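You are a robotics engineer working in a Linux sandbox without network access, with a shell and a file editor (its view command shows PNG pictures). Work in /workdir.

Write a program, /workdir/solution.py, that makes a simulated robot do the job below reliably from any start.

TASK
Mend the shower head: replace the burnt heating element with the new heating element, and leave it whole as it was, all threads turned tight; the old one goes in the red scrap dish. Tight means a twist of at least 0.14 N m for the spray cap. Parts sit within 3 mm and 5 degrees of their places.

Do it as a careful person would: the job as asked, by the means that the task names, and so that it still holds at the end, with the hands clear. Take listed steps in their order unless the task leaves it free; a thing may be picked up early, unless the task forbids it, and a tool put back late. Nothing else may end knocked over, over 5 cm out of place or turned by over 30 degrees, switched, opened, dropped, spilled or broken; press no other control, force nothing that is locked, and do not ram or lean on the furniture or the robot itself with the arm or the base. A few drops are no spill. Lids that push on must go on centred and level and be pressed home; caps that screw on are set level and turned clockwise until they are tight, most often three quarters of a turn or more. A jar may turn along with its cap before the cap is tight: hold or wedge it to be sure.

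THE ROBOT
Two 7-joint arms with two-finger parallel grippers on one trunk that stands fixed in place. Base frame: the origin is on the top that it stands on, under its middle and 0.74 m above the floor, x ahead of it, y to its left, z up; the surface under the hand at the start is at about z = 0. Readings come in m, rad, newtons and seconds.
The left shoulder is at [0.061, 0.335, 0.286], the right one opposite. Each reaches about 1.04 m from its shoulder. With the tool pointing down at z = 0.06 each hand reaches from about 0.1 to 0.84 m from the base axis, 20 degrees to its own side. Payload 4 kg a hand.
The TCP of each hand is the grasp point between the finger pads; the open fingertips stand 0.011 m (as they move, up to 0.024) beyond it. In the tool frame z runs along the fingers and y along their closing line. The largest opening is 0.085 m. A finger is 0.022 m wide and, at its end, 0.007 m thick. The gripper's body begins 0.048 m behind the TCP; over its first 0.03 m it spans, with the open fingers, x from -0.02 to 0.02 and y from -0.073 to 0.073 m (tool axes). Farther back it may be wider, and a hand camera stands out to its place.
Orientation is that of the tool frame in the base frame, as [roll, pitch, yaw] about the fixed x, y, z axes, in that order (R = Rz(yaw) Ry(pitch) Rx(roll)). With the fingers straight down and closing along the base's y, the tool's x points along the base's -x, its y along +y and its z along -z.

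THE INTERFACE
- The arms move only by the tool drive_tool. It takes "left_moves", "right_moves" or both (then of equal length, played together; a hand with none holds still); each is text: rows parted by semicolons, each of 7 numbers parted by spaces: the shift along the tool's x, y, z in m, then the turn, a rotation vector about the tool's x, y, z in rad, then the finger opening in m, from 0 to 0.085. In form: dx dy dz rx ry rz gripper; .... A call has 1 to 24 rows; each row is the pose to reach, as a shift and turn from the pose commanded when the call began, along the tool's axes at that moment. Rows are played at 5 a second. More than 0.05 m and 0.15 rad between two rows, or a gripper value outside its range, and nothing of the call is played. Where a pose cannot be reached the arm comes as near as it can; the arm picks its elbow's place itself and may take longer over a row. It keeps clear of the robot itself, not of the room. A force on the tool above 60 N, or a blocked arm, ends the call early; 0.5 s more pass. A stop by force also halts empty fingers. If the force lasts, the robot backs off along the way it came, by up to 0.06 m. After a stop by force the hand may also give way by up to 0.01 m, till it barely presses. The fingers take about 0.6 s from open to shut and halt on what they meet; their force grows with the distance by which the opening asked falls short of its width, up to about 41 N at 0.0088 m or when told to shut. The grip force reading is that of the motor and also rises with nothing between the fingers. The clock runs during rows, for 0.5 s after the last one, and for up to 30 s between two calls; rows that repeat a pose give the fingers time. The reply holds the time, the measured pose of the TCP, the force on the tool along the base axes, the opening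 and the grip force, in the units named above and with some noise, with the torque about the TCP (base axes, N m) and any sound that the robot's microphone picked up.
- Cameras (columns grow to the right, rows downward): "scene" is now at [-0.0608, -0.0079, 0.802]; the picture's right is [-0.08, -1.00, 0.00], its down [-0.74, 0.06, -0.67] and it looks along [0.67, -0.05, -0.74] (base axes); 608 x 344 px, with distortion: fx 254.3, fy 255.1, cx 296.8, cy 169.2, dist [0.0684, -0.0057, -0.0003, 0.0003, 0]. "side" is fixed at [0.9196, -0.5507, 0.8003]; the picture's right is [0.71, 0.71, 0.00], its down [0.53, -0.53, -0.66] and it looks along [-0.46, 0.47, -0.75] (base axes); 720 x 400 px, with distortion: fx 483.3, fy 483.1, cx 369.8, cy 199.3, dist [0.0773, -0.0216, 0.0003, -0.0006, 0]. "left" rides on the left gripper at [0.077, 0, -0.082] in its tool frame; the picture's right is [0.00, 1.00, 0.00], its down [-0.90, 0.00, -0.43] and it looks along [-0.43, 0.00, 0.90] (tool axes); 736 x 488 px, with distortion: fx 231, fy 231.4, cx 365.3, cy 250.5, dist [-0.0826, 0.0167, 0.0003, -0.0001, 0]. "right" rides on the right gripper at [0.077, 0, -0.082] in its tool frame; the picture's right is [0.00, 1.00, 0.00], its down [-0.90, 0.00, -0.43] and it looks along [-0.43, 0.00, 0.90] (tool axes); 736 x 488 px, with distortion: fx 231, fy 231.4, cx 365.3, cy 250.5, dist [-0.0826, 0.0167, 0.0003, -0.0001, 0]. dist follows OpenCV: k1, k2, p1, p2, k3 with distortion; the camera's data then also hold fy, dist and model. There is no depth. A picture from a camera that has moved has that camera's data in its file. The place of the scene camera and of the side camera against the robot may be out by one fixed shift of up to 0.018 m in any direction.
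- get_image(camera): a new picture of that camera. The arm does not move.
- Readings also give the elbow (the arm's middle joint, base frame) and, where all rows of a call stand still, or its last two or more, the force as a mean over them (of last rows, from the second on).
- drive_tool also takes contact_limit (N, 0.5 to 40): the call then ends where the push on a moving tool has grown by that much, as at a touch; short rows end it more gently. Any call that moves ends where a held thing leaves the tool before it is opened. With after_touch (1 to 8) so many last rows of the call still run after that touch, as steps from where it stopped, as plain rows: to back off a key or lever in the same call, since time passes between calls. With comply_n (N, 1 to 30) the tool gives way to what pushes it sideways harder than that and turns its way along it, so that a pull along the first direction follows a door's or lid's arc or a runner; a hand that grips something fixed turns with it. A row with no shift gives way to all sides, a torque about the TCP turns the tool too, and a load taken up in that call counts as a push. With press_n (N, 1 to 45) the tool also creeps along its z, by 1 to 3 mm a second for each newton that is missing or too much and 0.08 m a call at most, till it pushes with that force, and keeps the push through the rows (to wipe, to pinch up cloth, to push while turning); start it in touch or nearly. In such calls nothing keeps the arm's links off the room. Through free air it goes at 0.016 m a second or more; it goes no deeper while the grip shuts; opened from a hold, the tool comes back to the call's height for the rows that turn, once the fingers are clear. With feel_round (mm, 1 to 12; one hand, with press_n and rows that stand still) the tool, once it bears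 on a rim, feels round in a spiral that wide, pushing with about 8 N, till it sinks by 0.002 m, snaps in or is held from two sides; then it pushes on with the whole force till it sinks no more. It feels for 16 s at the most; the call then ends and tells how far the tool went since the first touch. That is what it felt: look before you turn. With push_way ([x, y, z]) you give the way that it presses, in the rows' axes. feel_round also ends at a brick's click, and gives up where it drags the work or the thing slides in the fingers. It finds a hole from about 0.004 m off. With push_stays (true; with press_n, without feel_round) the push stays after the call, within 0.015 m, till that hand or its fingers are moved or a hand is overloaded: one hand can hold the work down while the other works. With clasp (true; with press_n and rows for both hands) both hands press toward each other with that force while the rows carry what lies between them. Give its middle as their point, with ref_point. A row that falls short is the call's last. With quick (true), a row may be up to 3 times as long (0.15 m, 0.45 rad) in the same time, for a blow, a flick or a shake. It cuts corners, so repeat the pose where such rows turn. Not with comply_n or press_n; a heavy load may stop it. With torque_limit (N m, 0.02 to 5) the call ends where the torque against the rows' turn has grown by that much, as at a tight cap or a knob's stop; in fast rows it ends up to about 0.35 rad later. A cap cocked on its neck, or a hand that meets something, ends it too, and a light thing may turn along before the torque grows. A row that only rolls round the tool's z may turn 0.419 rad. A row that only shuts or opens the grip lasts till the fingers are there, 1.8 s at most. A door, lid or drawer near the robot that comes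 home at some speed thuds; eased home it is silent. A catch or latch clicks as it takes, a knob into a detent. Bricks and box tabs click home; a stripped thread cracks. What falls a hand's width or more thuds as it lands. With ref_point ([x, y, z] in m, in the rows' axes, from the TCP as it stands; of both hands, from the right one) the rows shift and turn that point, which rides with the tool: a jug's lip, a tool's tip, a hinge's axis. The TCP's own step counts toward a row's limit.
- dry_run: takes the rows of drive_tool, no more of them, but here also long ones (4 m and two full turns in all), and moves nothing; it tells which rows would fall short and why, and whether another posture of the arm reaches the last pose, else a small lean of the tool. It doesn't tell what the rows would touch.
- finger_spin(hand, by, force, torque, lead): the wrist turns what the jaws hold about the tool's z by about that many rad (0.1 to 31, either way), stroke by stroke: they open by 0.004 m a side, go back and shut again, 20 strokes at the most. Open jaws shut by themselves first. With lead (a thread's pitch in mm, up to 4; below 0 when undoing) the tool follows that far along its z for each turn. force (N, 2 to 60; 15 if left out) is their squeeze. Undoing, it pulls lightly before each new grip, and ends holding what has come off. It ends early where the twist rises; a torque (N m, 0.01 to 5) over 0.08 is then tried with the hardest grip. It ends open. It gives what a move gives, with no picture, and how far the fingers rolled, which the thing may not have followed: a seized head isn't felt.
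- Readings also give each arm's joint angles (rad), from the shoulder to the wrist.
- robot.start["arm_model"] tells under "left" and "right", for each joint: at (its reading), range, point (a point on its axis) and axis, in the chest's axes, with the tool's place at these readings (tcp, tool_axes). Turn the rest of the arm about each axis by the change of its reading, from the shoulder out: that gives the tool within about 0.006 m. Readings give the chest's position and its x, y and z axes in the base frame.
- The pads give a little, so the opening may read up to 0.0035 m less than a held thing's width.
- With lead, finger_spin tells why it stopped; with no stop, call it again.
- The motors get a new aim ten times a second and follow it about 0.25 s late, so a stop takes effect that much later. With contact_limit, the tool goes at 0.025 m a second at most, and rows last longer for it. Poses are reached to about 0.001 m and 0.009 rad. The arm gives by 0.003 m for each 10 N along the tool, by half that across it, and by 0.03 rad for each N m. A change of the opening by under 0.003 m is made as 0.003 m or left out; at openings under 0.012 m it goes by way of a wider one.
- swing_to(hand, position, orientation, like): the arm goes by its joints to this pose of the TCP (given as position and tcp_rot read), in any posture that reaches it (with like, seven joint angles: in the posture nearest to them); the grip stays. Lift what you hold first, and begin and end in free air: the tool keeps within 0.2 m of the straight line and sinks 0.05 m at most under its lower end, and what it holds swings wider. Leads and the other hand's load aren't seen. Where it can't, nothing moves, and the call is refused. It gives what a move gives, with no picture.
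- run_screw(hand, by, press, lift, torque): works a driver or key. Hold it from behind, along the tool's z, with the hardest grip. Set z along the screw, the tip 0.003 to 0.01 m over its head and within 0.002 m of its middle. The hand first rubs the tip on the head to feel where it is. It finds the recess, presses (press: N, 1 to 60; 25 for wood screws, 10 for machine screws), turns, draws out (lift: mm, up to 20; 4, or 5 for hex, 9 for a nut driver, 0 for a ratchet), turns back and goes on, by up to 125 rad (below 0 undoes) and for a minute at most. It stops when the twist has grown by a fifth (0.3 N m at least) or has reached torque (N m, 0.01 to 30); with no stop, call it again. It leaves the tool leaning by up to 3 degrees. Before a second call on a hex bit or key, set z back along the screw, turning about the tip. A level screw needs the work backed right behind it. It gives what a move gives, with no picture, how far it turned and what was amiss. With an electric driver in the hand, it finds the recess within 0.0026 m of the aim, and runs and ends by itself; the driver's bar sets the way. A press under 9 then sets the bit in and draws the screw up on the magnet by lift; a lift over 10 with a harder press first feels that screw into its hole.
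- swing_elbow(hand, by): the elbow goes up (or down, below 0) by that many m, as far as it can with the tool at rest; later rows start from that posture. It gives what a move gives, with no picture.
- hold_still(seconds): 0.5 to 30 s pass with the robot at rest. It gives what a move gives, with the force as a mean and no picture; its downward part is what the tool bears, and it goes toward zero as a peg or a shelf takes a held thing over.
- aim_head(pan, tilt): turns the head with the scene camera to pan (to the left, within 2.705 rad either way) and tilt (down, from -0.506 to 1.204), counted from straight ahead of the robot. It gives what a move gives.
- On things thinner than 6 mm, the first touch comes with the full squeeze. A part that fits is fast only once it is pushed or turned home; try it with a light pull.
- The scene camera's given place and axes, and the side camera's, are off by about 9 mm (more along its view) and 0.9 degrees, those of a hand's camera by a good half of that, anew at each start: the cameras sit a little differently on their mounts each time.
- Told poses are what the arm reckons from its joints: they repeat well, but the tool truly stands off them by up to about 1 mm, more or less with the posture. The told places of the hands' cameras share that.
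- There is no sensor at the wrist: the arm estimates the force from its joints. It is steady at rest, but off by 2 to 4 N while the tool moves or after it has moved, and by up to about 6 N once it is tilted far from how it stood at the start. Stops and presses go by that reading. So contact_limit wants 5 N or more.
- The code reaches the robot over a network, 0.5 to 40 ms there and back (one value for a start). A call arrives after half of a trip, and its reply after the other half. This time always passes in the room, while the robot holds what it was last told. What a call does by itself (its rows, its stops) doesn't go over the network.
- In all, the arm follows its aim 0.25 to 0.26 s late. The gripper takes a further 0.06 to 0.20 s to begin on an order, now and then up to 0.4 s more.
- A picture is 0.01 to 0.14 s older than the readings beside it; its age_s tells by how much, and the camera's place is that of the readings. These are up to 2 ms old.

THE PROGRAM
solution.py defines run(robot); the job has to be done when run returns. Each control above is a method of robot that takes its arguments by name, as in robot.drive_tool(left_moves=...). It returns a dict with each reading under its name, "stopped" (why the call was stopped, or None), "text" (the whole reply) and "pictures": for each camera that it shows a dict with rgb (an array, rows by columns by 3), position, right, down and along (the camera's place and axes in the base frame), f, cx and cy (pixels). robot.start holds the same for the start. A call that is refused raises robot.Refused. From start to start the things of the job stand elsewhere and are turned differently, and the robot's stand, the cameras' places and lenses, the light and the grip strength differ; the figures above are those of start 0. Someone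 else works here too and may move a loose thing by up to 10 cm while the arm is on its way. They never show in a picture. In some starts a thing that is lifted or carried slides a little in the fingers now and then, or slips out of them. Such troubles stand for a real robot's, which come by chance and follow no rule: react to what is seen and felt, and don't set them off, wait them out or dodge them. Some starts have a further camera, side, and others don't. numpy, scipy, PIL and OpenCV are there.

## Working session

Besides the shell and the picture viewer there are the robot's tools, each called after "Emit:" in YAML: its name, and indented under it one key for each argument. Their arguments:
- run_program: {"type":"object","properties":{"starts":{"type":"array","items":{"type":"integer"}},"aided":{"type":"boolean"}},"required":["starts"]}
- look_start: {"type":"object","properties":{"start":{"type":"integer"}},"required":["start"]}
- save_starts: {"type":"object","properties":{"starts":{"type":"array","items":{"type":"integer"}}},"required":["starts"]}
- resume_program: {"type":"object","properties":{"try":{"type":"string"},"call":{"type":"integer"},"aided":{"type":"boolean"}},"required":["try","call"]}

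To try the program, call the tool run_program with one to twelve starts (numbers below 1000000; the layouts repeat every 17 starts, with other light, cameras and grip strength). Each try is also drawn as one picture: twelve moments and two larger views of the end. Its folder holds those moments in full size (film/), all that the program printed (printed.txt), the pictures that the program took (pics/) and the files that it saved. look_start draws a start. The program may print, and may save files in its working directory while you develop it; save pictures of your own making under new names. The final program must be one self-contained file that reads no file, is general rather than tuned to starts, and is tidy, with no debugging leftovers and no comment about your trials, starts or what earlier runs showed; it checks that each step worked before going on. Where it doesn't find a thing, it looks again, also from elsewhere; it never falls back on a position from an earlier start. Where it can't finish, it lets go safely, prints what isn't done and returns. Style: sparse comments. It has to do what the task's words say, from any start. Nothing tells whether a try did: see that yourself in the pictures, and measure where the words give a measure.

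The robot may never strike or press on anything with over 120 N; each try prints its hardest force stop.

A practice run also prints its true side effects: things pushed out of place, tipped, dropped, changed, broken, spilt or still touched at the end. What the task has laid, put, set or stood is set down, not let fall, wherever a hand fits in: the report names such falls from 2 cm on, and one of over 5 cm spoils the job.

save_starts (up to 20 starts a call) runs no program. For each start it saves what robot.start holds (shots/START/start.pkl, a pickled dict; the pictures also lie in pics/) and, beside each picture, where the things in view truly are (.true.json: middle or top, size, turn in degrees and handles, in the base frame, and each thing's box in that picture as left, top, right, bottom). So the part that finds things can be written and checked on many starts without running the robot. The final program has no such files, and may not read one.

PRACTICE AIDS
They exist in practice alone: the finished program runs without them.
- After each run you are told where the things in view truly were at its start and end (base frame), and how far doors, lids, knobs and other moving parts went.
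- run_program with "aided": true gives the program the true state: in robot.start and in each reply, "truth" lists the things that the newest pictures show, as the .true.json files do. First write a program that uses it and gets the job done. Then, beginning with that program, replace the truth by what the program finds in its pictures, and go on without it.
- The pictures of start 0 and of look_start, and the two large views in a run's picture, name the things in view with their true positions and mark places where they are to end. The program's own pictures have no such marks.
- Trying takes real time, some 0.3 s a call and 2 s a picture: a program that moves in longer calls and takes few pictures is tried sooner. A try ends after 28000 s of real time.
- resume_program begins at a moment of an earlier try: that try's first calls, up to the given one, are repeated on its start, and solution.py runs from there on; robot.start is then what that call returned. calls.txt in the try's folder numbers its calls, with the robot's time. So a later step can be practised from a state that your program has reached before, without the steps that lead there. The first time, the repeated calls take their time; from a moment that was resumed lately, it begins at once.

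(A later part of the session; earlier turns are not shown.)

```bash
cd /workdir/dev && cat src/h_job.py
```

```text
class Job:
    TRIES = 6
    LEANS = (0.0, 0.3, -0.3, 0.5, -0.5, 0.7, 0.9)

    def __init__(self, robot):
        self.rig = Rig(robot)
        self.space = self.rig.space
        self.dish = Dish('scrap dish', 'red', 0.09, 0.025, 0.4)
        self.tray = Dish('tray', 'green', 0.14, 0.012, -0.3)
        self.cap, self.disc, self.chamber = Cap(), Disc(), Chamber()
        self.old = Element('burnt element', 'black', 'light', -0.4)
        self.new = Element('new element', 'orange', 'warmth', 0.4)
        self.body = Body([self.old, self.chamber, self.disc, self.cap])
        self.space.things = [self.body, self.dish, self.tray, self.new]
        self.main, self.helper = self.rig.arms
        self.home = self.home_yaw = None
        self.lane = []

    # Finding things

    def raise_hands(self):
        for arm in self.rig.arms:
            if arm.position[2] < 0.5:
                arm.rise()
        for arm in sorted(self.rig.arms, key=lambda arm: -abs(arm.position[1])):
            arm.go(arm.rest_pose(azimuth(arm.position - arm.chain.shoulder)))
            arm.rest()

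    def survey(self):
        """Finds the things roughly and maps the free room."""
        rig, body, ahead = self.rig, self.body, np.array([0.2, 0, 0])
        near, far = [], []
        for arm in rig.arms:
            arm.rest()
            for opening in (0, 0.085):
                arm.grip(opening)
                near.append(arm.look().learn_table(plane(ahead, 0.2, 0.02)))
            arm.note_ledge(near[-2:])
        for pan in (-0.8, 0.8, 0.0):
            rig.call('aim_head', pan=pan, tilt=1.0)
            far.append(rig.look('scene').learn_table(plane(ahead, 0.2, 0.02)))
        for thing in (self.dish, self.tray):
            self.spot(thing, ahead, (far, 0.85), (near, 0.85))
        self.spot(body, (self.dish.position + self.tray.position) / 2, (far, 0.4), (near, 0.4), (far + near, 0.85))
        self.main, self.helper = sorted(rig.arms, key=lambda arm: abs(norm((body.position - arm.chain.shoulder)[:2]) - 0.46))
        things = [self.dish, self.tray, body]
        near += [self.overlook(self.helper, thing.position) for thing in (body, self.tray)]
        self.helper.rest()
        near += [self.overlook(self.main, thing.position) for thing in things]
        for view in far + near:
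            view.learn_table(np.concatenate([thing.position + 0.12 * heading(around(30)) for thing in things]))
        for thing in things:
            self.spot(thing, thing.position, (near[-3:], 0.2), (near + far, 0.3))
        self.spot(self.new, self.tray.position, (near[-3:], 0.12), (near + far, 0.3))
        for view in far + near:
            self.space.carve(view, 7 if view in far else 4, body.position)
        self.space.wood[norm(self.space.ground - body.position, axis=2) < 0.125] += 0.01
        self.space.refresh()

    def spot(self, thing, near, *chances):
        for views, within in chances:
            for place in peaks(*[thing.likelihood(view, near, within) for view in views]):
                return thing.stand(self.ground(thing, place), azimuth(place))
        raise Trouble(f'the {thing.name} is not in sight')

    def ground(self, thing, place):
        """The point of the table, the tray or the dish under a place."""
        inside = any(norm((place - dish.position)[:2]) < 0.8 * dish.radius for dish in (self.tray, self.dish))
        return at_height(place, 0.004 * (inside and isinstance(thing, Element)))

    def overlook(self, arm, place):
        out = azimuth(place - arm.chain.shoulder)
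        arm.go(arm.choose([Pose(at_height(place, z) - back * heading(out), downward(out, lean, out + PI), 8 * abs(back) + abs(lean - 0.45) - 4 * z)
                           for back, lean, z in product(np.arange(-0.2, 0.6, 0.05), (0, 0.45, 0.8), (0.53, 0.6, 0.67))]))
        return arm.look()

    def inspect(self, arm, place, distance, side=0.0, aside=0.0):
        """A picture in which a place lies clear of the fingers."""
        out = azimuth(place - arm.chain.shoulder)
        poses = []
        for angle, lean, more in product(around(8), (0, 0.4, 0.8), (0, 0.05, 0.12)):
            rotation = downward(out + side + angle, lean, out + PI)
            poses.append(Pose(place - rotation @ [0.06, aside, distance + more], rotation, abs(wrap(angle)) + 2 * lean + 15 * more))
        arm.go(arm.choose(poses))
        return arm.look()

    def search(self, arm, thing):
        """Looks from high up, then closely at whatever resembles the thing."""
        for side in (0, 2, -2):
            view = self.inspect(arm, thing.position, 0.28, side)
            places = peaks(thing.likelihood(view, at_height(thing.position, 0), 0.35))[:3]
            if thing.askew:
                places.insert(0 if self.over_body(thing.position) else 3, self.body.position)
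            for place in places:
                with suppress(Trouble):
                    if self.locate(arm, thing, place, side) if thing.askew else \
                            thing.find(self.inspect(arm, place, 0.13, side), self.ground(thing, place)):
                        return
        raise Trouble(f'the {thing.name} is not in sight')

    def over_body(self, place):
        return norm((place - self.body.position)[:2]) < 0.09

    def locate(self, arm, part, place, side):
        """Looks for a fallen part from three sides."""
        body = self.body
        place = at_height(place, 0.07 if self.over_body(place) else 0.01)
        views = [self.inspect(arm, place, 0.06, side + angle, aside) for angle, aside in ((1.6, 0.09), (0, 0.09), (0, -0.09))]
        pose, share = part.locate(views, place)
        if share < part.LEAST:
            return False
        part.position, part.rotation = pose.position, pose.rotation
        if part is self.cap and norm((pose.position - at_height(body.position, part.seat)) * [0.4, 0.4, 1]) < 0.008:
            self.space.things.remove(part)
            body.parts.append(part)
            part.askew = False
            body.find(views[-1])
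        elif pose.rotation[2, 2] > 0.99 and pose.position[2] < self.ground(part, pose.position)[2] + 0.003:
            part.askew = False
            part.stand(self.ground(part, pose.position), part.yaw)
            part.find(views[-1])
        return True

    def approach(self, arm, thing, poses, *shift):
        """Looks at a thing from near one of `poses()` till it stays put; gives that pose."""
        for _ in range(6):
            plan = arm.choose(poses(), [(0,), shift], touch=self.contacts(thing))
            arm.go(plan.raised(*shift))
            if not thing.find(arm.look(), self.ground(thing, thing.position)):
                self.search(arm, thing)
            elif plan.gap(pose := min(poses(), key=plan.gap)) < 0.014:
                return pose
        raise Trouble(f'the {thing.name} does not stay in one place')

    def watch_body(self):
        view = self.main.look()
        if not self.body.find(view):
            raise Trouble('the shower head does not show')
        return view

    def calibrate(self, arm):
        """Finds how a hand's camera sits on its mount, from pictures of the cap's holes."""
        body, cap, sightings = self.body, self.cap, []
        first = self.approach(arm, body, cap.grasps, 0.05, 0)
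        for angle, rise, back in ((0, 0.09, 0.08), (-2, 0.06, 0.04), (2, 0.06, 0.04), (0, 0.035, 0.07), (0, 0.025, 0)):
            wish = Pose(first.position, turn(angle * UP) @ first.rotation)
            poses = [Pose(first.position, pose.rotation, 25 * wish.gap(pose)).raised(rise, back) for pose in cap.grasps()]
            arm.go(arm.choose(poses, touch=self.contacts()))
            view = arm.look()
            pose, share = cap.sight(view, cap.position)
            if share > 0.6:
                sightings.append((view, cap.holes, nearest_rings(hole_radii(view, cap.holes, pose.raised(cap.FACE)))))
        if len(sightings) < 4:
            raise Trouble('the holes of the spray cap do not show')

        def misses(x):
            face = Pose(at_height(x[6:], cap.seat + cap.FACE), np.eye(3))
            return 1000 * np.concatenate([hole_radii(view.mount(x[:6]), holes, face) - rings for view, holes, rings in sightings])
        fit = least_squares(misses, np.r_[np.zeros(6), body.position[:2]], x_scale=0.001, loss='soft_l1', f_scale=0.3)
        if np.percentile(abs(fit.fun), 90) > 0.4:
            raise Trouble('the pictures of the spray cap do not agree')
        arm.mount = fit.x[:6]
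        body.find(arm.look())

    # Taking and setting down

    def contacts(self, *things):
        return [*things, self.body, self.tray, self.dish]

    def close_on(self, arm, part, pose):
        arm.move(pose.raised(0, out=0.035).position, pose.rotation)
        if arm.move(pose.position, pose.rotation, step=0.005, contact_limit=10):
            raise Trouble(f'the fingers met something at the {part.name}')
        arm.settle(pose)
        if abs(arm.grip(0) - part.span(pose.rotation)) > 0.004:
            raise Trouble(f'the grip missed the {part.name}')
        part.grasp = Pose((part.position - arm.position) @ arm.rotation * [1, 0, 1], pose.rotation.T @ part.rotation)

    def carry(self, arm, part):
        centres = (part.outline() - arm.position) @ arm.rotation
        arm.held, arm.last, arm.load = part, part, np.column_stack([centres, np.full(len(centres), 0.01)])
        part.fast = False
        (self.body.parts if part in self.body.parts else self.space.things).remove(part)

    def deliver(self, arm, holder):
        holder.append(arm.held)
        arm.held, arm.load = None, arm.load[:0]

    def take(self, arm, part, leans=(0.0,)):
        arm.grip(part.opening)
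        pose = self.approach(arm, self.body if part in self.body.parts else part, lambda: part.grasps(leans), *part.standoff)
        self.close_on(arm, part, pose)
        self.carry(arm, part)
        arm.move(arm.position + (0.06 if part.askew else 0.035) * UP, step=0.012)
        arm.look()
        part.check_grasp()

    def release(self, arm, part):
        arm.unload()
        arm.grip(part.opening)
        arm.move(arm.position + 0.045 * UP, step=0.02)

    def free_places(self, part, reach, spacing):
        """Bare places on the table with their costs, near the shower head and in the main arm's reach."""
        edge, bare = self.space.table()
        ground = self.space.ground

        def distance(point):
            return norm((ground - point)[..., :2], axis=2)
        away = np.min([distance(top) - radius for thing in self.space.things if thing is not part for top, radius in thing.pillars()], 0)
        room = np.min([edge - 0.03, bare - 0.008, away], 0) - max(part.radius, 0.03)
        cost = 3 * distance(self.body.position) + 25 * (0.04 - room).clip(0) + 10 * (0.14 - edge).clip(0)
        cost += sum(20 * (0.1 + part.radius - distance(point)).clip(0) for point in self.lane)
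        out = distance(self.main.chain.shoulder)
        cost[(room < 0.01) | (out < reach[0]) | (out > reach[1])] = np.inf
        while np.isfinite(cost.min()):
            place = ground.reshape(-1, 3)[cost.argmin()]
            yield place, cost.min()
            cost[distance(place) < spacing] = np.inf

    def lower(self, arm, pose):
        part = arm.held
        arm.move(pose.position + 0.012 * UP, pose.rotation)
        if not arm.touch_down(pose, 0.01, 5):
            raise Trouble(f'there is nothing to set the {part.name} on')
        self.deliver(arm, self.space.things)
        self.release(arm, part)
        part.askew = part.rotation[2, 2] < 0.8
        part.stand(self.ground(part, part.position), part.yaw)

    def set_down(self, arm, places):
        """Sets the held part down in the cheapest of some poses."""
        def poses():
            return [arm.held.tool_pose(*place) for place in places]
        plan = arm.choose(poses(), [(0,), (0.045, 0.03)], touch=[arm.held])
        arm.go(plan.raised(0.035))
        arm.look()
        self.lower(arm, min(poses(), key=plan.gap))

    def parking(self, part, haste):
        """Ways to stand a held part on a free place or, failing that, to lay it with room at its top end."""
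        for (place, cost), angle in product(self.free_places(part, (0.28, 0.67), 0.04), around(6)):
            yield place, part.yaw + angle, cost + haste * norm((place - part.position)[:2]) + 0.1 * abs(wrap(angle))
            for side in (-1, 1) if part.grasp.rotation[2, 2] > -0.6 else ():
                beyond = place + 0.05 * UP + 0.09 * side * turn(angle * UP) @ np.cross(part.grasp.rotation[1], UP)
                cramp = abs(norm((beyond - self.main.chain.shoulder)[:2]) - 0.5) - 5 * min(*self.space.distance(beyond[None], [part]), 0.07)
                yield place + part.radius * UP, angle, cost + 10 + 6 * cramp, side * PI / 2

    def park(self, arm, haste=0.0):
        self.set_down(arm, list(self.parking(arm.held, haste)))

    def bring_near(self):
        """Moves the shower head to where the arm is strong enough to pull and both hands have room."""
        arm, body, here = self.main, self.body, self.body.position
        if self.home is None:
            self.home_yaw = body.yaw
        sites = [(place, cost + 1) for place, cost in self.free_places(body, (0.32, 0.5), 0.06)][:10]
        sites.append((here, 40 * max(norm((here - arm.chain.shoulder)[:2]) - 0.5, 0)))
        options, parts = [], body.parts
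        body.parts = [self.chamber]
        for place, cost in sites:
            body.stand(place, body.yaw)
            options += [(cost + strain, place, hold) for strain, _, hold in self.pull_plans(self.chamber)[:1]]
        body.parts = parts
        body.stand(here, body.yaw)
        if not options:
            raise Trouble('there is no place to work at')
        _, place, hold = min(options, key=lambda option: option[0])
        self.lane = [hold.raised(0, out=out).position for out in (0.06, 0.12, 0.18)]
        if place is not here:
            self.take(arm, body)
            if self.home is None:
                self.home, self.home_yaw = at_height(body.position, 0), body.yaw
            self.set_down(arm, [(place, body.yaw + angle, 0.3 * abs(wrap(angle))) for angle in around(18)])
            self.watch_body()
        body.shut += body.proud

    def put_back(self):
        body = self.body
        home = body.position if self.home is None else self.home
        if norm(body.position - home) > 0.02 or abs(wrap(body.yaw - self.home_yaw)) > 0.2:
            self.take(self.main, body)
            self.set_down(self.main, [(home + shift, self.home_yaw + angle, 9 * abs(angle) + 150 * norm(shift))
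                                      for shift, angle in product([np.zeros(3), *0.03 * heading(around(8))], (0, 0.2, -0.2))])
            self.watch_body()

    def discard(self):
        arm, old, dish = self.main, self.old, self.dish

        def poses():
            return [old.tool_pose(at_height(dish.position, 0.004 + 0.012 * abs(lean)), yaw, 5 * abs(lean), lean)
                    for yaw, lean in product(around(16), (0, 0.15, -0.15, 0.3, -0.3, 0.45, -0.45))]
        self.lower(arm, self.approach(arm, dish, poses, 0.05, 0))
        if not peaks(arm.look().spots(old.colour, 0.01, at_height(dish.position, 0.02), 0.045)):
            raise Trouble('the burnt element does not show in the dish')

    def fetch(self):
        """Stands the new element where the main hand can take it from straight above."""
        new = self.new
        options = [(pose.cost + 2 * (arm is self.helper), pose, arm) for arm in self.rig.arms
                   for pose in arm.rank(new.grasps(self.LEANS), [(0,), new.standoff], opening=new.opening, touch=self.contacts(new),
                                        beside=arm.partner.spheres(arm.partner.posture(arm.partner.rest_pose())))[:1]]
        if not options:
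            raise Trouble('the new element is out of reach')
        _, pose, arm = min(options, key=lambda option: option[0])
        if arm is self.helper or pose.rotation[2, 2] > -0.99:
            arm.partner.rest()
            if not arm.mount.any():
                self.calibrate(arm)
            self.take(arm, new, self.LEANS)
            self.park(arm)
            self.helper.rest()

    # The threaded cap

    def twist_room(self, postures, sense):
        return self.main.twist_room(postures, sense, opening=self.cap.opening, touch=self.contacts())

    def seize_cap(self, sense):
        """Grips the cap in a posture that leaves room to turn it."""
        arm, cap = self.main, self.cap
        plans = arm.rank(cap.grasps(), [(0,), (0.035,)], touch=self.contacts())
        if not plans:
            raise Trouble('the spray cap is out of reach')
        rooms = self.twist_room([arm.posture(plan) for plan in plans], sense)
        best = plans[np.argmin([plan.cost - room for plan, room in zip(plans, rooms)])]
        self.close_on(arm, cap, self.approach(arm, self.body, lambda: [Pose(cap.position + cap.hold * UP, best.rotation, swivel=best.swivel)], 0.035, 0))

    def screw(self, angle, press, step=0.3):
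        """Turns the gripped cap counter-clockwise; tells how far the body turned along despite the press."""
        arm, sense, body_yaw = self.main, np.sign(angle), self.body.yaw
        for _ in range(16):
            if self.twist_room([arm.joints], sense)[0] < min(abs(angle), 0.6):
                self.release(arm, self.cap)
                self.seize_cap(sense)
            stroke, yaw = sense * min(*self.twist_room([arm.joints], sense), abs(angle), 19 * step), arm.yaw
            arm.twist(stroke, Body.PITCH, step, press_n=press)
            self.cap.carried(arm)
            angle -= stroke + wrap(arm.yaw - yaw - stroke)
            if sense * angle < 0.08:
                self.watch_body()
                return sense * wrap(self.body.yaw - body_yaw)
        raise Trouble('the wrist has no room to turn the cap')

    def unscrew(self):
        arm, body, cap = self.main, self.body, self.cap
        cap.stand(cap.position, body.yaw)
        arm.grip(cap.opening)
        self.seize_cap(1)
        shut = cap.fast and body.proud < 0.0025
        if shut and all(self.screw(0.6, press, 0.1) > 0.4 for press in (30, 45)):
            raise Trouble('the spray cap does not come loose')
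        cap.fast = False
        free = shut and self.screw(Body.THREAD + 0.3, 10) < 0.3 and body.proud > 0.0035
        for _ in range(38):
            # At the thread's end the cap drags the body along.
            free = free or self.screw(0.3, 25, 0.15) > 0.12
        if body.proud < 0.003:
            raise Trouble('the spray cap does not come off')
        self.carry(arm, cap)
        arm.move(at_height(arm.position, 0.185), step=0.012)

    def tighten(self):
        """Turns till the body, pressed on the table with 30 N, turns along: about 0.4 N m."""
        self.screw(0.6 - Body.THREAD, 10)
        for _ in range(36):
            if self.screw(-0.22, 30, 0.06) > 0.08 or self.body.proud < 0.001 and abs(self.main.read('wrist_torque')[2]) > 0.6:
                self.cap.fast = True
                return
        raise Trouble('the spray cap does not get tight')

    # The parts that snap in

    def pull_plans(self, part):
        """Costs of grips on a part with holds on the rim that go with them, the best first."""
        arm, plans, contacts = self.main, [], self.contacts()
        shifts = [(0.002,), (0.015, 0, 0.04)]
        post = [v[..., :SHOULDER, :] if v.ndim > 1 else v[:SHOULDER] for v in arm.spheres()]
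        rim = self.body.rim_poses()
        holds = self.helper.rank(rim, shifts, opening=0.085, touch=contacts, beside=post)
        rim = [pose for pose in rim if any(hold.position is pose.position for hold in holds[:80])]
        for pose in arm.rank(part.grasps(), [(0,), (0.06,)], opening=part.opening, touch=contacts)[:30]:
            if not holds or plans and pose.cost + holds[0].cost > plans[0][0] - 0.2:
                break
            centres, radii = arm.spheres([arm.posture(pose.raised(rise)) for rise in (0, 0.03, 0.06)], part.opening)
            for hold in self.helper.rank(rim, shifts, opening=0.085, touch=contacts, beside=(centres.reshape(1, -1, 3), np.tile(radii, 3)))[:1]:
                plans = sorted(plans + [(pose.cost + hold.cost, pose, hold)], key=lambda plan: plan[0])
        return plans

    def hold_down(self, part):
        """Brings the main hand over a part and presses the body on the table with the other."""
        arm, helper, body = self.main, self.helper, self.body
        arm.grip(part.opening)
        helper.grip(0.085)
        for _ in range(5):
            helper.rest()
            place, plans = body.position, self.pull_plans(part)
            if not plans:
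                break
            _, pose, hold = plans[0]
            arm.go(pose.raised(0.04))
            if not body.find(arm.look()):
                self.search(arm, body)
                continue
            if norm(body.position - place) < 0.01:
                helper.go(hold.raised(0.015, out=0.04))
                self.watch_body()
            if norm(body.position - place) < 0.01:
                hold.position = hold.position + body.position - place
                helper.move(hold.position + 0.008 * UP, hold.rotation, step=0.015)
                if not (helper.touch_down(hold, 0.008) and helper.bear_down(32 if part is self.chamber else 20)):
                    helper.shunned.append(helper.joints)
                    raise Trouble('the fingers get no hold on the rim')
                self.watch_body()
                return min(part.grasps(), key=pose.gap)
        raise Trouble('the two hands have no room at the shower head')

    def pull(self, part):
        arm = self.main
        pose = self.hold_down(part)
        self.close_on(arm, part, pose)
        self.rig.heard = ''
        for _ in range(12):
            if part.fast:
                arm.move(arm.position + 0.002 * UP, step=0.002)
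                part.fast = 'pop' not in self.rig.heard
        if part.fast:
            arm.touch_down(arm, 0.024, 40)
            raise Trouble(f'the {part.name} does not come off')
        self.carry(arm, part)
        arm.move(at_height(arm.position, part.hold + 0.096), step=0.012)
        self.helper.withdraw()
        self.helper.rest()

    def press(self, part, force):
        if 'snap' not in self.rig.heard:
            self.main.bear_down(force)
        part.fast = 'snap' in self.rig.heard

    def push_home(self, part):
        """Presses on the top with the fingertips, harder than a grip could."""
        arm, opening = self.main, max(part.width - 0.022, 0)
        arm.grip(opening)
        top = Pose(at_height(self.body.position, part.seat + min(part.height, 0.048) + fingertip(opening)), downward(arm.yaw))
        arm.settle(top.raised(0.012))
        arm.touch_down(top, 0.004)
        self.press(part, 45)
        self.release(arm, part)
        if not part.fast:
            raise Trouble(f'the {part.name} does not snap in')

    def insert(self, part):
        """Lowers the held part into its seat, feeling for it where it catches."""
        arm, body = self.main, self.body
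        unwound = Body.THREAD * (part is self.cap)
        foot = part.seat + Body.PITCH * unwound / (2 * PI) + 0.001 * part.snaps

        def poses():
            return [part.tool_pose(at_height(body.position, foot), body.yaw + unwound + angle, abs(wrap(angle)) ** 0.3) for angle in part.seat_yaws()]
        clear = max([body.height] + [other.seat + other.height for other in body.parts]) + 0.02 - foot
        plan = self.approach(arm, body, poses, clear, 0.02 + part.radius)
        part.check_grasp()
        arm.move(plan.position + clear * UP, plan.rotation)
        arm.look()
        pose = min(poses(), key=plan.gap)
        self.rig.heard = ''
        for hop in [np.zeros(3), *0.002 * heading(around(4))]:
            aim = Pose(pose.position + hop, pose.rotation)
            arm.settle(aim.raised(0.012), part.grasp.position)
            arm.touch_down(aim, 0.004)
            if arm.position[2] > pose.position[2] + 0.0035:
                arm.drive(np.zeros((5, 6)), press_n=8, feel_round=3)
            if arm.position[2] < pose.position[2] + 0.0035 or 'snap' in self.rig.heard:
                return self.deliver(arm, body.parts)
            arm.move(arm.position + 0.006 * UP)
        raise Trouble(f'the {part.name} does not go in')

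    # The job

    def remove(self, part):
        if part is self.cap and part in self.body.parts:
            self.unscrew()
        elif part.snaps and part in self.body.parts:
            self.pull(part)
        else:
            self.take(self.main, part)
        if part is self.old:
            self.discard()
        else:
            self.park(self.main)

    def mount(self, part):
        if part in self.body.parts:
            self.remove(part)
        if part is self.new:
            self.fetch()
        self.take(self.main, part)
        self.insert(part)
        if part is self.cap:
            self.tighten()
        if part.snaps:
            self.press(part, 22)
        self.release(self.main, part)
        if part.snaps and not part.fast:
            self.watch_body()
            self.push_home(part)
        if not part.shows(self.watch_body()) or part is self.cap and self.body.proud > 0.0025:
            raise Trouble(f'the {part.name} does not sit right')

    def recover(self):
        """Brings the hands clear, sets down what they hold and stands up what they lost."""
        for arm in (self.main, self.helper):
            if arm.held and arm.width < arm.held.width - 0.006:
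                arm.held.askew = True
                arm.held.stand(at_height(arm.held.position, 0), arm.held.yaw)
                self.deliver(arm, self.space.things)
            arm.withdraw()
        for arm in (self.helper, self.main):
            for _ in range(4):
                if arm.held:
                    arm.look()
                    self.park(arm, 20)
                elif arm.last and arm.last.askew:
                    self.search(arm, arm.last)
                    if arm.last.askew:
                        self.take(arm, arm.last, np.arange(-10, 11) * PI / 16 if arm.last.snaps else (0, 0.2, -0.2))
            self.helper.rest()

    def attempt(self, step):
        """Tries a step a few times; gives what is amiss if it keeps failing."""
        amiss = None
        for _ in range(self.TRIES):
            try:
                if amiss:
                    self.recover()
                step()
                return None
            except Trouble as trouble:
                amiss = str(trouble)
                print(f'Trouble: {amiss}.')
        return amiss

    def let_go(self):
        with suppress(Trouble):
            self.recover()
        for arm in self.rig.arms:
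            with suppress(Trouble):
                if arm.held:
                    self.lower(arm, arm.held.tool_pose(at_height(arm.held.position, 0), arm.held.yaw))
                arm.rest()

    def steps(self):
        return [('raise the hands', self.raise_hands),
                ('find the things', self.survey),
                ('calibrate the camera', lambda: self.calibrate(self.main)),
                ('make room', self.bring_near),
                ('fetch the new element', self.fetch),
                *[(f'take out the {part.name}', partial(self.remove, part)) for part in (self.cap, self.disc, self.chamber, self.old)],
                *[(f'put in the {part.name}', partial(self.mount, part)) for part in (self.new, self.chamber, self.disc, self.cap)],
                ('put the shower head back', self.put_back),
                ('clear the hands', lambda: self.main.rest())]


def run(robot):
    job = Job(robot)
    steps = job.steps()
    for index, (_, step) in enumerate(steps):
        if amiss := job.attempt(step):
            job.let_go()
            print(f'Stopped because {amiss}. Not done:', '; '.join(name for name, _ in steps[index:]))
            return
    print('The new element is in, the shower head is shut tight and the burnt element is in the dish.')
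```

```bash
cd /workdir/dev && cat src/f_things.py src/e_arm.py
```

```text
class Thing:
    """A thing on the table; `position` is the middle of its foot."""

    LEAST = 0.3  # the share of it that has to show

    def __init__(self, name, colour, solids):
        self.name, self.colour, self.solids = name, colour, solids
        self.radius = norm(solids[0].points[:, :2], axis=1).max()
        self.height = max(solid.points[:, 2].max() for solid in solids)
        self.position, self.rotation = np.zeros(3), np.eye(3)
        self.askew = False  # not known to stand upright on the table

    yaw = property(lambda self: azimuth(self.rotation[:, 0]))
    middle = property(lambda self: self.position + self.rotation[:, 2] * self.height / 2)

    def stand(self, position, yaw):
        self.position, self.rotation = position, turn(yaw * UP)

    def pillars(self):
        """Tops and radii of upright cylinders that hold it."""
        top = self.position[2] + max((solid.points @ self.rotation[2]).max() for solid in self.solids)
        return [(at_height(self.middle, top), np.hypot(self.radius, norm(self.rotation[:2, 2]) * self.height / 2))]

    def placed(self):
        return [solid.moved(self.position, self.rotation) for solid in self.solids]

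    def likelihood(self, view, near, within):
        return view.spots(self.colour, self.radius, near + 0.6 * self.height * UP, within)

    def match(self, view, place):
        return match_outline([view], self.solids, Pose(place, turn(self.yaw * UP)), SHIFTS[:2])

    def sight(self, view, near):
        """Its likeliest pose, and how much of what should show there does."""
        places = [near] + [at_height(place, near[2]) for place in peaks(self.likelihood(view, near, 0.16))[:3]]
        return best_match(self.match(view, place) for place in places)

    def find(self, view, near=None):
        pose, share = self.sight(view, self.position if near is None else near)
        if share > self.LEAST:
            self.stand(pose.position, azimuth(pose.rotation[:, 0]))
        return share > self.LEAST


class Dish(Thing):
    def __init__(self, name, colour, side, height, contrast):
        corner = np.r_[cylinder(0.012, 0.004), cylinder(0.0145, height)]
        points = np.concatenate([corner + shift for shift in box(*[(0.015 - side / 2, side / 2 - 0.015)] * 2, [0])])
        super().__init__(name, colour, [Solid(points, 'red', contrast)])

    def likelihood(self, view, near, within):
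        return view.spots(self.colour, 0.74 * self.radius, near + 0.6 * self.height * UP, within)

    def match(self, view, place):
        return match_any_yaw(view, self.solids, place, around(3) / 4, np.r_[SHIFTS[:2], SPIN])


class Part(Thing):
    """`width` is gripped with the TCP `hold` above the foot; in the body the foot is at `seat`."""

    DOUBT = 1.2  # how much better another grasp has to match before it is believed
    GUESSES = [(0.0, 0.0)]  # turns about its axis, and where along it the patch of its colour may lie

    def __init__(self, name, colour, solids, width, hold, seat=0.0, snaps=False):
        super().__init__(name, colour, solids)
        self.width, self.hold, self.seat, self.snaps = width, hold, seat, snaps
        self.opening = width + 0.018
        self.grasp, self.fast = None, False

    standoff = property(lambda self: (0.015, 0, 0.05) if self.askew else (0.04, 0.03))

    def grasps(self, leans=(0.0,)):
        poses, floor = [], min(solid.points[:, 2].min() for solid in self.placed())
        for (yaw, cost), lean in product(self.sides(), leans):
            rotation = self.rotation @ downward(yaw, lean, yaw + PI)
            position = self.position + (self.hold - 0.016) * self.rotation[:, 2] - 0.016 * rotation[:, 2]
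            position[2] = max(position[2], floor + 0.002 + abs(rotation[2]) @ [0.011, self.opening / 2, fingertip(self.width)])
            poses.append(Pose(position, rotation, cost + 2 * abs(lean) + 2 * bool(lean) + 6 * abs(rotation[2, 1])))
        return poses

    def sides(self):
        """Directions from which to grip it, with their costs."""
        return [(yaw - self.yaw, 0) for yaw in around(24)]

    def span(self, rotation):
        return self.width

    def seat_yaws(self):
        return around(24)

    def tool_pose(self, position, yaw, cost=0.0, lean=0.0):
        """Where the tool has to be to bring the held part to a pose."""
        tool = turn(yaw * UP) @ turn(lean * self.grasp.rotation[1]) @ self.grasp.rotation.T
        return Pose(position - tool @ self.grasp.position, tool, cost)

    def carried(self, tool):
        self.position, self.rotation = tool.position + tool.rotation @ self.grasp.position, tool.rotation @ self.grasp.rotation

    def track(self, view, tool):
        """Updates the grasp for any slide or turn between the pads."""
        x, y, z = tool.rotation.T
        self.carried(tool)
        swing = np.r_[np.cross(y, self.position - tool.position - 0.016 * z), y]
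        freedoms = np.array([[*0.005 * x, 0, 0, 0], [*0.005 * z, 0, 0, 0], 0.2 * swing])
        (pose, share), (_, steady) = (self.refine(view, Pose(self.position, self.rotation), f) for f in (freedoms, freedoms / 8))
        if share > max(self.DOUBT * steady, 0.3):
            self.grasp = Pose((pose.position - tool.position) @ tool.rotation, tool.rotation.T @ pose.rotation)
            self.carried(tool)

    def check_grasp(self):
        if self.grasp.rotation[2, 2] < -0.9 and self.grasp.position[2] + self.hold * self.grasp.rotation[2, 2] > 0.007:
            raise Trouble(f'the {self.name} slid in the fingers')

    def refine(self, view, pose, freedoms):
        return match_outline([view], self.solids, pose, freedoms, bias=0.03)

    def find(self, view, near=None):
        return self.shows(view) if self.askew else super().find(view, near)

    def locate(self, views, near):
        """Its likeliest pose in any attitude, from pictures taken from several sides."""
        layers = [[self.likelihood(view, at_height(near, z), 0.08) for view in views] for z in np.arange(-0.025, 0.1, 0.005)]
        grid, score = max(((maps[0][0], sum(score for _, score in maps)) for maps in layers), key=lambda layer: layer[1].max())
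        middle, half = grid.reshape(-1, 3)[score.argmax()], self.height / 2
        solids = [solid.moved(-half * UP) for solid in self.solids]
        poses = [Pose(middle, Rotation.from_euler('ZYZ', (toward, tilt, roll)).as_matrix()).raised(0, out=offset)
                 for tilt in np.arange(4) * PI / 6 for toward in around(1 + int(11 * np.sin(tilt))) for roll, offset in self.GUESSES]
        for rounds, keep in (((0.6, 0.4), 12), ((0.5, 0.35, 0.25, 0.18, 0.12, 0.08, 0.05), 1)):
            matches = [match_outline(views, solids, pose, np.r_[SHIFTS, TILTS, SPIN], rounds, 0.001) for pose in poses]
            poses, shares = zip(*sorted(matches, key=lambda match: -match[1])[:keep])
        return poses[0].raised(0, out=half), shares[0]

    def shows(self, view):
        return self.refine(view, Pose(self.position, self.rotation), SHIFTS[:2] / 5)[1] > (0.14 if self.snaps else 0.35)

    def outline(self):
        """Centres of 1 cm spheres round its top and foot."""
        rings = np.concatenate([top + (radius - 0.008) * heading(around(8)) for top, radius in self.pillars()])
        return np.r_[rings - 0.009 * UP, rings * [1, 1, 0] + (self.position[2] + 0.009) * UP]


class Cap(Part):
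    FACE, LEAST, DOUBT = 0.038, 0.38, 0

    def __init__(self):
        solids = [Solid(np.r_[cylinder(0.06, 0, 0.018), cylinder(0.055, self.FACE)]), Solid(cylinder(0.022, self.FACE, 0.056))]
        super().__init__('spray cap', 'white', solids, 0.044, 0.0625, 0.056)
        self.holes = None

    def sight(self, view, near):
        return self.refine(view, Pose(near, turn(self.yaw * UP)), SHIFTS[:2])

    def locate(self, views, near):
        pose, _ = best_match(self.refine(view, Pose(at_height(near, z), turn(self.yaw * UP)), np.r_[SHIFTS[:2], wide * TILTS])
                             for view, z, wide in product(views, np.arange(0.01, 0.11, 0.03), (1, 2.3)))
        return best_match(self.refine(view, pose, np.r_[SHIFTS[:2], TILTS / 3]) for view in views)

    def refine(self, view, pose, freedoms):
        face = pose.raised(0, out=-self.FACE)
        starts = [face.moved(0.8 * shares @ freedoms[2:]) for shares in lattice(5, len(freedoms) - 2)]
        face, self.holes = max((match_holes(view, start, np.r_[SHIFTS, freedoms[2:]]) for start in starts), key=lambda found: len(found[1]))
        return face.raised(0, out=self.FACE), len(self.holes) / 50


class Disc(Part):
    LEAST = 0.44

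    def __init__(self):
        plate = [Solid(cylinder(0.042, 0, 0.003), *look, flat=True) for look in (('warmth', -0.15), ('light', (0.1, -0.1)))]
        super().__init__('baffle disc', 'grey', [*plate, Solid(cylinder(0.011, 0.003, 0.016))], 0.022, 0.0295, 0.084)

    def likelihood(self, view, near, within):
        return view.circles('warmth', [(self.radius, -1)], near + 0.002 * UP, within)


class Chamber(Part):
    def __init__(self):
        cup, peg = np.r_[cylinder(0.0222, 0, 0.045), cylinder(0.02, 0.048)], cylinder(0.005, 0.048, 0.057)
        solids = [Solid(cup, 'warmth', -0.4), Solid(peg, 'warmth', -0.4)]
        super().__init__('heating chamber', 'blue', solids, 0.044, 0.054, 0.036, snaps=True)


class Element(Part):
    GUESSES = list(product(around(4) / 2, (-0.015, 0, 0.015)))

    def __init__(self, name, colour, *look):
        foot, head = box((-0.0115, 0.0115), (-0.007, 0.007), (0, 0.01)), box((-0.009, 0.009), (-0.007, 0.007), (0.031, 0.0425))
        coil = Solid(cylinder(0.008, 0.01, 0.031), *look) if colour == 'black' else Solid(cylinder(0.011, 0.01, 0.031))
        super().__init__(name, colour, [Solid(foot, *look), coil, Solid(head, *look)], 0.014, 0.0535, 0.036, snaps=True)

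    def match(self, view, place):
        return match_any_yaw(view, self.solids, place, self.yaw + np.linspace(-1.3, 1.3, 6), np.r_[SHIFTS[:2], SPIN])

    def sides(self):
        return zip(around(4), (0, 0.3, 0, 0.3))

    def span(self, rotation):
        return 0.018 if abs(rotation[:, 1] @ self.rotation[:, 0]) > 0.7 else self.width

    def seat_yaws(self):
        return around(2)


class Body(Part):
    """The shower head with the parts that are in it. It is carried by the knob of its cap."""

    PITCH, THREAD, LEAST, DOUBT = 0.003, 3 * PI, 0.38, 0

    def __init__(self, parts):
        self.barrel = Solid(np.r_[cylinder(0.05, 0), cylinder(0.059, 0.015, 0.056)])
        self.rims = [Solid(cylinder(radius, z), 'light', contrast, flat=True) for radius, z, contrast in
                     ((0.055, 0.065, 0.1), (0.05, 0.065, -0.1), (0.0265, 0.0415, 0.06), (0.0237, 0.0415, -0.06))]
        pipe = cylinder(0.0127, -0.124, -0.06)[:, ::-1] + 0.019 * UP
        wires = [np.r_[box([0.066], (y - 0.002, y + 0.002), [0.01]), box([0.079], (1.7 * y - 0.002, 1.7 * y + 0.002), [0.005])]
                 for y in (-0.0065, 0, 0.0065)]
        self.leads = [Solid(pipe, 'warmth', -0.1)] + [Solid(wire, 'red', c, flat=True) for wire, c in zip(wires, (0.25, 0.25, -0.2))]
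        super().__init__('shower head', 'white', [self.barrel, *self.rims, *self.leads], 0.044, 0.1185)
        self.parts, self.cap = parts, parts[-1]
        self.shut, self.proud = self.cap.seat, 0.0  # the height seen for the shut cap, and how much higher it is now
        for part in parts:
            part.fast = True

    def sight(self, view, near):
        if self.cap in self.parts:
            pose, share = self.cap.sight(view, at_height(near, self.cap.seat))
            self.proud = pose.position[2] - self.shut if share else self.proud
        else:
            pose, share = super().sight(view, near)
        pose, seen = match_any_yaw(view, self.leads + self.bulk(), at_height(pose.position, 0), self.yaw + around(12), SPIN)
        return Pose(pose.position, pose.rotation if seen > 0.24 else self.rotation), share

    def refine(self, view, pose, freedoms):
        pose, share = self.cap.refine(view, pose.raised(0, out=-self.cap.seat), freedoms)
        return pose.raised(0, out=self.cap.seat), share

    def locate(self, views, near):
        pose, share = self.cap.locate(views, near)
        return Pose(pose.raised(0, out=self.cap.seat).position, pose.rotation @ turn((self.yaw - self.cap.yaw) * UP)), share

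    def likelihood(self, view, near, within):
        if self.cap in self.parts:
            return view.spots(self.colour, 0.055, near + self.height * UP, within)
        return view.circles('light', [(0.055, 1), (0.05, -1)], near + self.height * UP, within)

    def match(self, view, place):
        return match_outline([view], self.rims + self.bulk(), Pose(place, turn(self.yaw * UP)), SHIFTS[:2])

    def bulk(self):
        return [self.barrel] + [solid.moved(part.seat * UP, shown=False) for part in self.parts for solid in part.solids]

    def stand(self, position, yaw):
        super().stand(position, yaw)
        for part in self.parts:
            if part is self.cap:
                part.stand(at_height(position, part.seat + max(self.proud, 0)), part.yaw)
            else:
                part.stand(at_height(position, part.seat), yaw)

    def pillars(self):
        pipe_and_wires = [(self.position + self.rotation @ [x, 0, 0.035], 0.018) for x in (-0.11, -0.08, 0.07)]
        return super().pillars() + pipe_and_wires + [pillar for part in self.parts for pillar in part.pillars()]

    def rim_poses(self):
        """Poses in which both open fingertips bear on the rim, near enough to its middle not to tip it."""
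        poses = []
        for side, (lean, roll) in product(around(24), [(0.9, 0), (1.05, 0), (1.15, PI), (1.3, PI)]):
            rotation = downward(side + roll, lean, side)
            edge = np.array([0.011 * np.cos(roll), 0, fingertip(0.085)])
            poses.append(Pose(at_height(self.position, self.height) + 0.026 * heading(side) - rotation @ edge, rotation, 0.5 * lean))
        return poses


def sounds(reply):
    return ''.join(line for line in reply['text'].splitlines() if line.startswith('heard'))


class Rig:
    """The robot with its latest readings."""

    def __init__(self, robot):
        self.robot, self.reading, self.heard = robot, dict(robot.start), ''
        self.space = Space()
        head = np.array(robot.start['pictures']['scene']['position'])
        self.mast = np.linspace(0.05 * UP, head, 16), np.r_[0.07, 0.06, [0.04] * 13, 0.1]
        self.arms = [Arm(self, side) for side in ('left', 'right')]
        self.arms[0].partner, self.arms[1].partner = self.arms[::-1]

    def call(self, control, **arguments):
        try:
            reply = getattr(self.robot, control)(**arguments)
        except self.robot.Refused as refusal:
            raise Refusal(f'{control} was refused ({refusal})') from None
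        self.reading.update(reply)
        self.heard += sounds(reply)
        return reply

    def look(self, camera):
        spheres, solids, mount = [self.mast] if camera != 'scene' else [], [], np.zeros(6)
< truncated lines 299-305 >
...mera)['pictures'][camera]
        return View(picture, [np.concatenate(v) for v in zip(*spheres)]).mount(mount).hide(solids, 1 if mount.any() else 12)


def shortest_path(cost, free):
    """From node 0 to node 1, testing only the edges of promising paths."""
    tested = set()
    for _ in range(900):
        onward = dijkstra(cost, indices=1, return_predecessors=True)[1]
        if onward[0] < 0:
            break
        path = [0]
        while path[-1] != 1:
            path.append(onward[path[-1]])
        blocked = False
        for a, b in set(zip(path, path[1:])) - tested:
            tested.add((a, b))
            if not free(a, b):
                cost[a, b] = cost[b, a] = np.inf
                blocked = True
        if not blocked:
            return path
    return None


def grow_trees(ends, samples, advance):
    """Grows a tree from each end till they meet. `advance` goes as far as it can toward a posture."""
    trees = [[(end,)] for end in ends]
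    for count, sample in enumerate(samples):
        for tree in trees[::(-1) ** count]:
            branch = tree[norm((np.array([b[-1] for b in tree]) - sample) * [6, 6, 4, 5, 2, 3, 1], axis=1).argmin()]
            aim, sample = sample, advance(branch[-1], sample)
            tree.append((*branch, sample))
        if sample is aim:
            return np.array(trees[0][-1][1:] + trees[1][-1][1:-1])
    return np.zeros((0, 7))


class Arm:
    SWIVELS = (0.0, -0.45, 0.45, -0.9, 0.9)
    MARGIN = 0.018

    def __init__(self, rig, side):
        self.rig, self.side, self.chain = rig, side, Chain(rig.robot.start, side)
        self.partner = self.held = self.last = None
        self.opening = 0.085
        self.load = np.zeros((0, 4))
        self.ledge = np.zeros((0, 3))
        self.mount = np.zeros(6)
        self.passed, self.shunned = [], []  # postures of earlier ways, and those that did not work
        self.random = np.random.default_rng(0)

    def read(self, name):
        return np.array(self.rig.reading[f'{self.side}_{name}'], float)

    position = property(lambda self: self.read('position'))
    rotation = property(lambda self: Rotation.from_euler('xyz', self.read('tcp_rot')).as_matrix())
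    yaw = property(lambda self: azimuth(self.rotation[:, 0]))
    joints = property(lambda self: self.read('joint angles'))
    width = property(lambda self: float(self.read('grip_width')))

    def look(self):
        view = self.rig.look(self.side).learn_table(plane(at_height(self.position, 0), 0.2, 0.02))
        if self.held:
            self.held.track(view, self)
            view.hide(self.held.placed())
        return view

    def order(self, control, **arguments):
        reply = self.rig.call(control, **arguments)
        if self.held:
            self.held.carried(self)
            if self.width < self.held.width - 0.006:
                raise Trouble(f'the {self.held.name} slipped out')
        return reply

    def drive(self, rows, **options):
        text = '; '.join(' '.join(f'{v:.5f}' for v in [*row, self.opening]) for row in rows)
        return self.order('drive_tool', **{f'{self.side}_moves': text}, **options)

    def move(self, position, rotation=None, step=0.03, spin=0.14, **options):
        """Goes straight to a pose; tells whether it was stopped on the way."""
        rotation = self.rotation if rotation is None else rotation
        for _ in range(4):
            way = np.r_[(position - self.position) @ self.rotation, turn_vector(self.rotation.T @ rotation)]
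            count = int(max(norm(way[:3]) / step, norm(way[3:]) / spin)) + 1
            reply = self.drive([way * (k + 1) / count for k in range(min(count, 24))], **options)
            if reply['stopped'] or count <= 24:
                break
        return bool(reply['stopped'])

    def settle(self, pose, tip=np.zeros(3)):
        """Goes straight to a pose and trims it till the point `tip` of the tool is in place."""
        self.move(pose.position, pose.rotation, step=0.02)
        for _ in range(4):
            miss = pose.position - self.position + (pose.rotation - self.rotation) @ tip
            if norm(miss * [1, 1, 0.5]) < 0.0003:
                return
            self.move(self.position + 0.75 * miss)
        if norm(miss) > 0.003:
            raise Trouble(f'the {self.side} hand does not reach its place')

    def touch_down(self, pose, beyond, limit=6):
        """Sinks gently to a little under a pose; tells whether it met something."""
        return self.move(pose.position - beyond * UP, pose.rotation, step=0.002, contact_limit=limit)

    def bear_down(self, force):
        """Changes the downward push by steps, against the arm's sideways give; tells whether it holds."""
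        place, first = self.position, self.read('force')[2]
        for push in np.linspace(first, force, int(abs(force - first) / 7) + 2)[1:].clip(3):
            back = at_height(place - self.position + 0.00015 * self.read('force'), 0) @ self.rotation
            reply = self.drive([[*back, 0, 0, 0]] * 4, press_n=push, push_way=(-UP @ self.rotation).tolist())
            if reply['stopped'] or 'snap' in sounds(reply) or norm(self.position - place) > 0.008:
                return False
        return True

    def unload(self):
        if self.read('force')[2] > 7:
            self.bear_down(3)

    def withdraw(self):
        self.unload()
        if not self.held:
            self.grip(min(self.width + 0.018, 0.085) if self.opening == 0 else self.opening)
        if self.position[2] < 0.16:
            self.move(self.position + 0.02 * UP, step=0.005)
            self.move(self.position - 0.05 * self.rotation[:, 2], step=0.012)

    def grip(self, opening):
        self.opening = opening
        self.drive(np.zeros((2, 6)))
        return self.width

    def posture(self, pose):
        return self.chain.inverse(pose.position[None], pose.rotation[None], np.array([pose.swivel or 0.0]))[0]

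    def spheres(self, joints=None, opening=None):
        joints = self.joints if joints is None else joints
        on_tool = np.r_[hand_spheres(self.width if opening is None else opening), self.load]
        return self.chain.spheres(np.atleast_2d(joints), on_tool)

    def clearance(self, joints, opening=None, touch=(), beside=None):
        """Least gap for each posture. Fingers and load may meet the things in `touch`."""
        centres, radii = self.spheres(joints, opening)
        tips = len(radii) - 4 - len(self.load)

        def apart(group, others, bulk):
            return (cdist(centres[:, group].reshape(-1, 3), others) - bulk).min(1, initial=1).reshape(len(centres), -1) - radii[group]

        (others,), bulk = self.partner.spheres() if beside is None else beside
        own = norm(centres[:, HAND:, None] - centres[:, None, :ELBOW], axis=3) - radii[:ELBOW]
        gaps = [self.rig.space.distance(centres[:, ELBOW:tips], ()) - radii[ELBOW:tips],
                self.rig.space.distance(centres[:, tips:], touch) - radii[tips:],
                apart(slice(UPPER_ARM, None), others[HAND:], bulk[HAND:]) * (2.5 if touch else 1),
                apart(slice(UPPER_ARM, None), np.r_[others[:HAND], self.rig.mast[0]], np.r_[bulk[:HAND], self.rig.mast[1]]),
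                own.min(2) - radii[HAND:]]
        if len(self.ledge):
            # The upper arm may come about as near to a ledge as it does when it turns upright.
            upright = norm((self.ledge - self.chain.shoulder)[:, :2], axis=1).min() - 0.081
            gaps.append(0.04 + 6 * (apart(slice(SHOULDER, ELBOW), self.ledge, 0) - min(upright, 0.025)))
        return np.hstack(gaps).min(1)

    def note_ledge(self, views):
        """A dark top that shows beside the shoulder is taken to be at the worst height."""
        grid = plane(self.chain.shoulder + 0.04 * UP, 0.3, 0.005)
        seen = np.array([view.sees(grid) for view in views])
        dark = np.array([view.sample(cv2.blur(view.mask('black') * 1.0, (5, 5)), grid) > 0.5 for view in views])
        top = seen.any(0) & (dark | ~seen).all(0) & (self.rig.space.distance(grid, ()) < 0.02)
        top = large_parts(ndimage.binary_opening(top, np.ones((3, 3))), 500)
        self.ledge = grid[top & ~ndimage.binary_erosion(top)]

    def rank(self, poses, shifts=((0,),), **surroundings):
        """Those poses that the arm can take when raised by each of the shifts, the easiest first."""
        poses = [Pose(p.position, p.rotation, p.cost + 0.3 * abs(s), s) for p in poses for s in self.SWIVELS if p.swivel in (None, s)]
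        for shift in shifts:
            if not poses:
                break
            batch = Pose(*map(np.array, zip(*[(p.position, p.rotation, p.cost, p.swivel) for p in poses]))).raised(*shift)
            joints = self.chain.inverse(batch.position, batch.rotation, batch.swivel)
            slack, gaps = self.chain.slack(joints), np.zeros(len(poses))
            if (slack > 0.04).any():
                gaps[slack > 0.04] = self.clearance(joints[slack > 0.04], **surroundings)
            strain = 2 * (0.3 - slack).clip(0) + 1200 * (0.04 - gaps).clip(0) ** 2 + 0.03 * abs(joints - self.joints).max(1)
            strain += sum((1 - norm((joints - posture)[:, :4], axis=1) / 1.2).clip(0) for posture in self.shunned)
            for pose, cost in zip(poses, strain):
                pose.cost += cost / len(shifts)
            poses = [pose for pose, gap in zip(poses, gaps) if gap > 0.003]
        return sorted(poses, key=lambda pose: pose.cost)

    def choose(self, *options, **surroundings):
        ranked = self.rank(*options, **surroundings)
        if not ranked:
            raise Trouble(f'the {self.side} hand has no room to get there')
        return ranked[0]

    def stopovers(self, ends, wild=False, count=700):
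        """Random free postures round the way between two others."""
        uniform, normal = self.random.uniform, self.random.normal
        share = uniform(-0.5, 1.5, (count, 1)).clip(0, 1)
        between = ends[0] + share * (ends[1] - ends[0])
        if not len(self.load):
            between[::3, 0] = uniform(*np.sort(ends[:, 0]), count)[::3]
        position, rotation, _, _ = self.chain.forward(between)
        shift = uniform([-0.3, -0.3, 0], [0.3, 0.3, 0.4], (count, 3)) * uniform(0, 1, (count, 3))
        spread = uniform(0.1, 1, (count, 1))
        twist = turn(spread ** 2 * normal(0, [0.6 * wild, 0.6 * wild, 1], (count, 3)))
        stops = self.chain.inverse(position + spread * shift, twist @ rotation, between[:, 2] * self.chain.signs[2] + normal(0, 0.3 * wild, count))
        stops = stops[self.chain.slack(stops) > 0.06]
        return stops[self.clearance(stops) > 0.6 * self.MARGIN][:150] if len(stops) else stops

    def route(self, goal):
        """Postures between here and the goal that straight joint moves join without collision."""
        ends = np.array([self.joints, self.posture(goal)])
        gaps, known = self.clearance(ends), [] if self.held else self.passed[-30:]

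        def advance(a, b):
            line = np.linspace(a, b, int(norm((a - b) * [6, 6, 4, 5, 2, 3, 1]) / 0.11) + 2)
            need = np.minimum((gaps - 0.003 + 2 * margin * cdist(line, ends)).min(1), margin)
            for k in range(1, len(line), 24):
                tight = self.clearance(line[k:k + 24]) < need[k:k + 24]
                if tight.any():
                    return line[max(k + tight.argmax() - 3, 0)]
            return b

        for margin, tries in zip(self.MARGIN * np.array([1, 1, 1, 0.6]), (0, 0, 3, 12)):
            samples = [stop for _ in range(tries) for stop in self.stopovers(ends, wild=not len(self.load))]
            nodes = np.vstack([ends, *known, grow_trees(ends, samples, advance), self.stopovers(ends)[:20 if tries else None]])
            tcp = self.chain.forward(nodes)[0]
            path = shortest_path(cdist(tcp, tcp) + 0.06 * cdist(nodes, nodes) + 0.03, lambda a, b: (advance(nodes[a], nodes[b]) == nodes[b]).all())
            if path:
                self.passed += [nodes[k] for k in path[1:-1] if k >= 2 + len(known)]
                return np.concatenate([self.chain.pieces(nodes[a], nodes[b]) for a, b in zip(path, path[1:])])
        self.shunned.append(ends[1])
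        raise Trouble(f'the {self.side} arm finds no free way')

    def swing(self, joints, pose=None, splits=3):
        position, rotation = (pose.position, pose.rotation) if pose else (v[0] for v in self.chain.forward(joints[None])[:2])
        try:
            reply = self.order('swing_to', hand=self.side, position=position.tolist(), like=joints.tolist(),
                               orientation=Rotation.from_matrix(rotation).as_euler('xyz').tolist())
        except Refusal:
            if not splits:
                raise
            self.swing((self.joints + joints) / 2, None, splits - 1)
            return self.swing(joints, pose, splits - 1)
        if reply['stopped']:
            raise Trouble(f'the {self.side} arm was stopped on its way')

    def go(self, pose):
        *stops, last = self.route(pose)
        for joints in stops:
            self.swing(joints)
        if abs(last - self.joints).max() < 0.2:
            self.move(pose.position, pose.rotation)
        else:
            self.swing(last, pose)

    def twist_room(self, postures, sense, **surroundings):
        """How far the tool can turn about the vertical from each posture, counter-clockwise for sense 1."""
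        path = self.chain.rolled(np.array(postures), 0.1 * sense, 56)
        slack, gaps = np.reshape([self.chain.slack(path), self.clearance(path, **surroundings)], (2, -1, len(postures)))
        fine = (slack >= np.minimum(0.08, slack[0] - 0.01)) & (gaps >= np.minimum(0.008, gaps[0] - 0.002))
        return 0.1 * fine[1:].cumprod(0).sum(0)

    def twist(self, angle, pitch=0.0, step=0.3, **options):
        """Turns counter-clockwise and rises along a thread. Any push is built up first."""
        shares = np.linspace(0, 1, int(abs(angle) / step) + 2)[1:]
        shares = np.r_[np.zeros(4 if 'press_n' in options else 0), shares]
        return self.drive(np.outer(shares, [0, 0, -angle * pitch / (2 * PI), 0, 0, -angle]), **options)

    def rest_pose(self, angle=None):
        """High up with the upper arm upright, by default turned to the arm's own side."""
        angle = 1.2 * np.sign(self.chain.shoulder[1]) if angle is None else angle
        return Pose(at_height(self.chain.shoulder, 0.6) + 0.33 * heading(angle), downward(angle, 0.3, angle + PI))

    def rest(self):
        if self.rest_pose().gap(self) > 0.01:
            self.go(self.rest_pose())

    def rise(self):
        """Up and in from the start pose, before anything is known about the room."""
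        out = at_height(self.position - self.chain.shoulder, 0)
        self.move(at_height(self.position, max(self.position[2], 0.38)), step=0.045)
        self.move(at_height(self.chain.shoulder + out * min(1, 0.44 / norm(out)), 0.53),
                  turn(0.3 * heading(azimuth(out) - PI / 2)) @ self.rotation, step=0.045)
```

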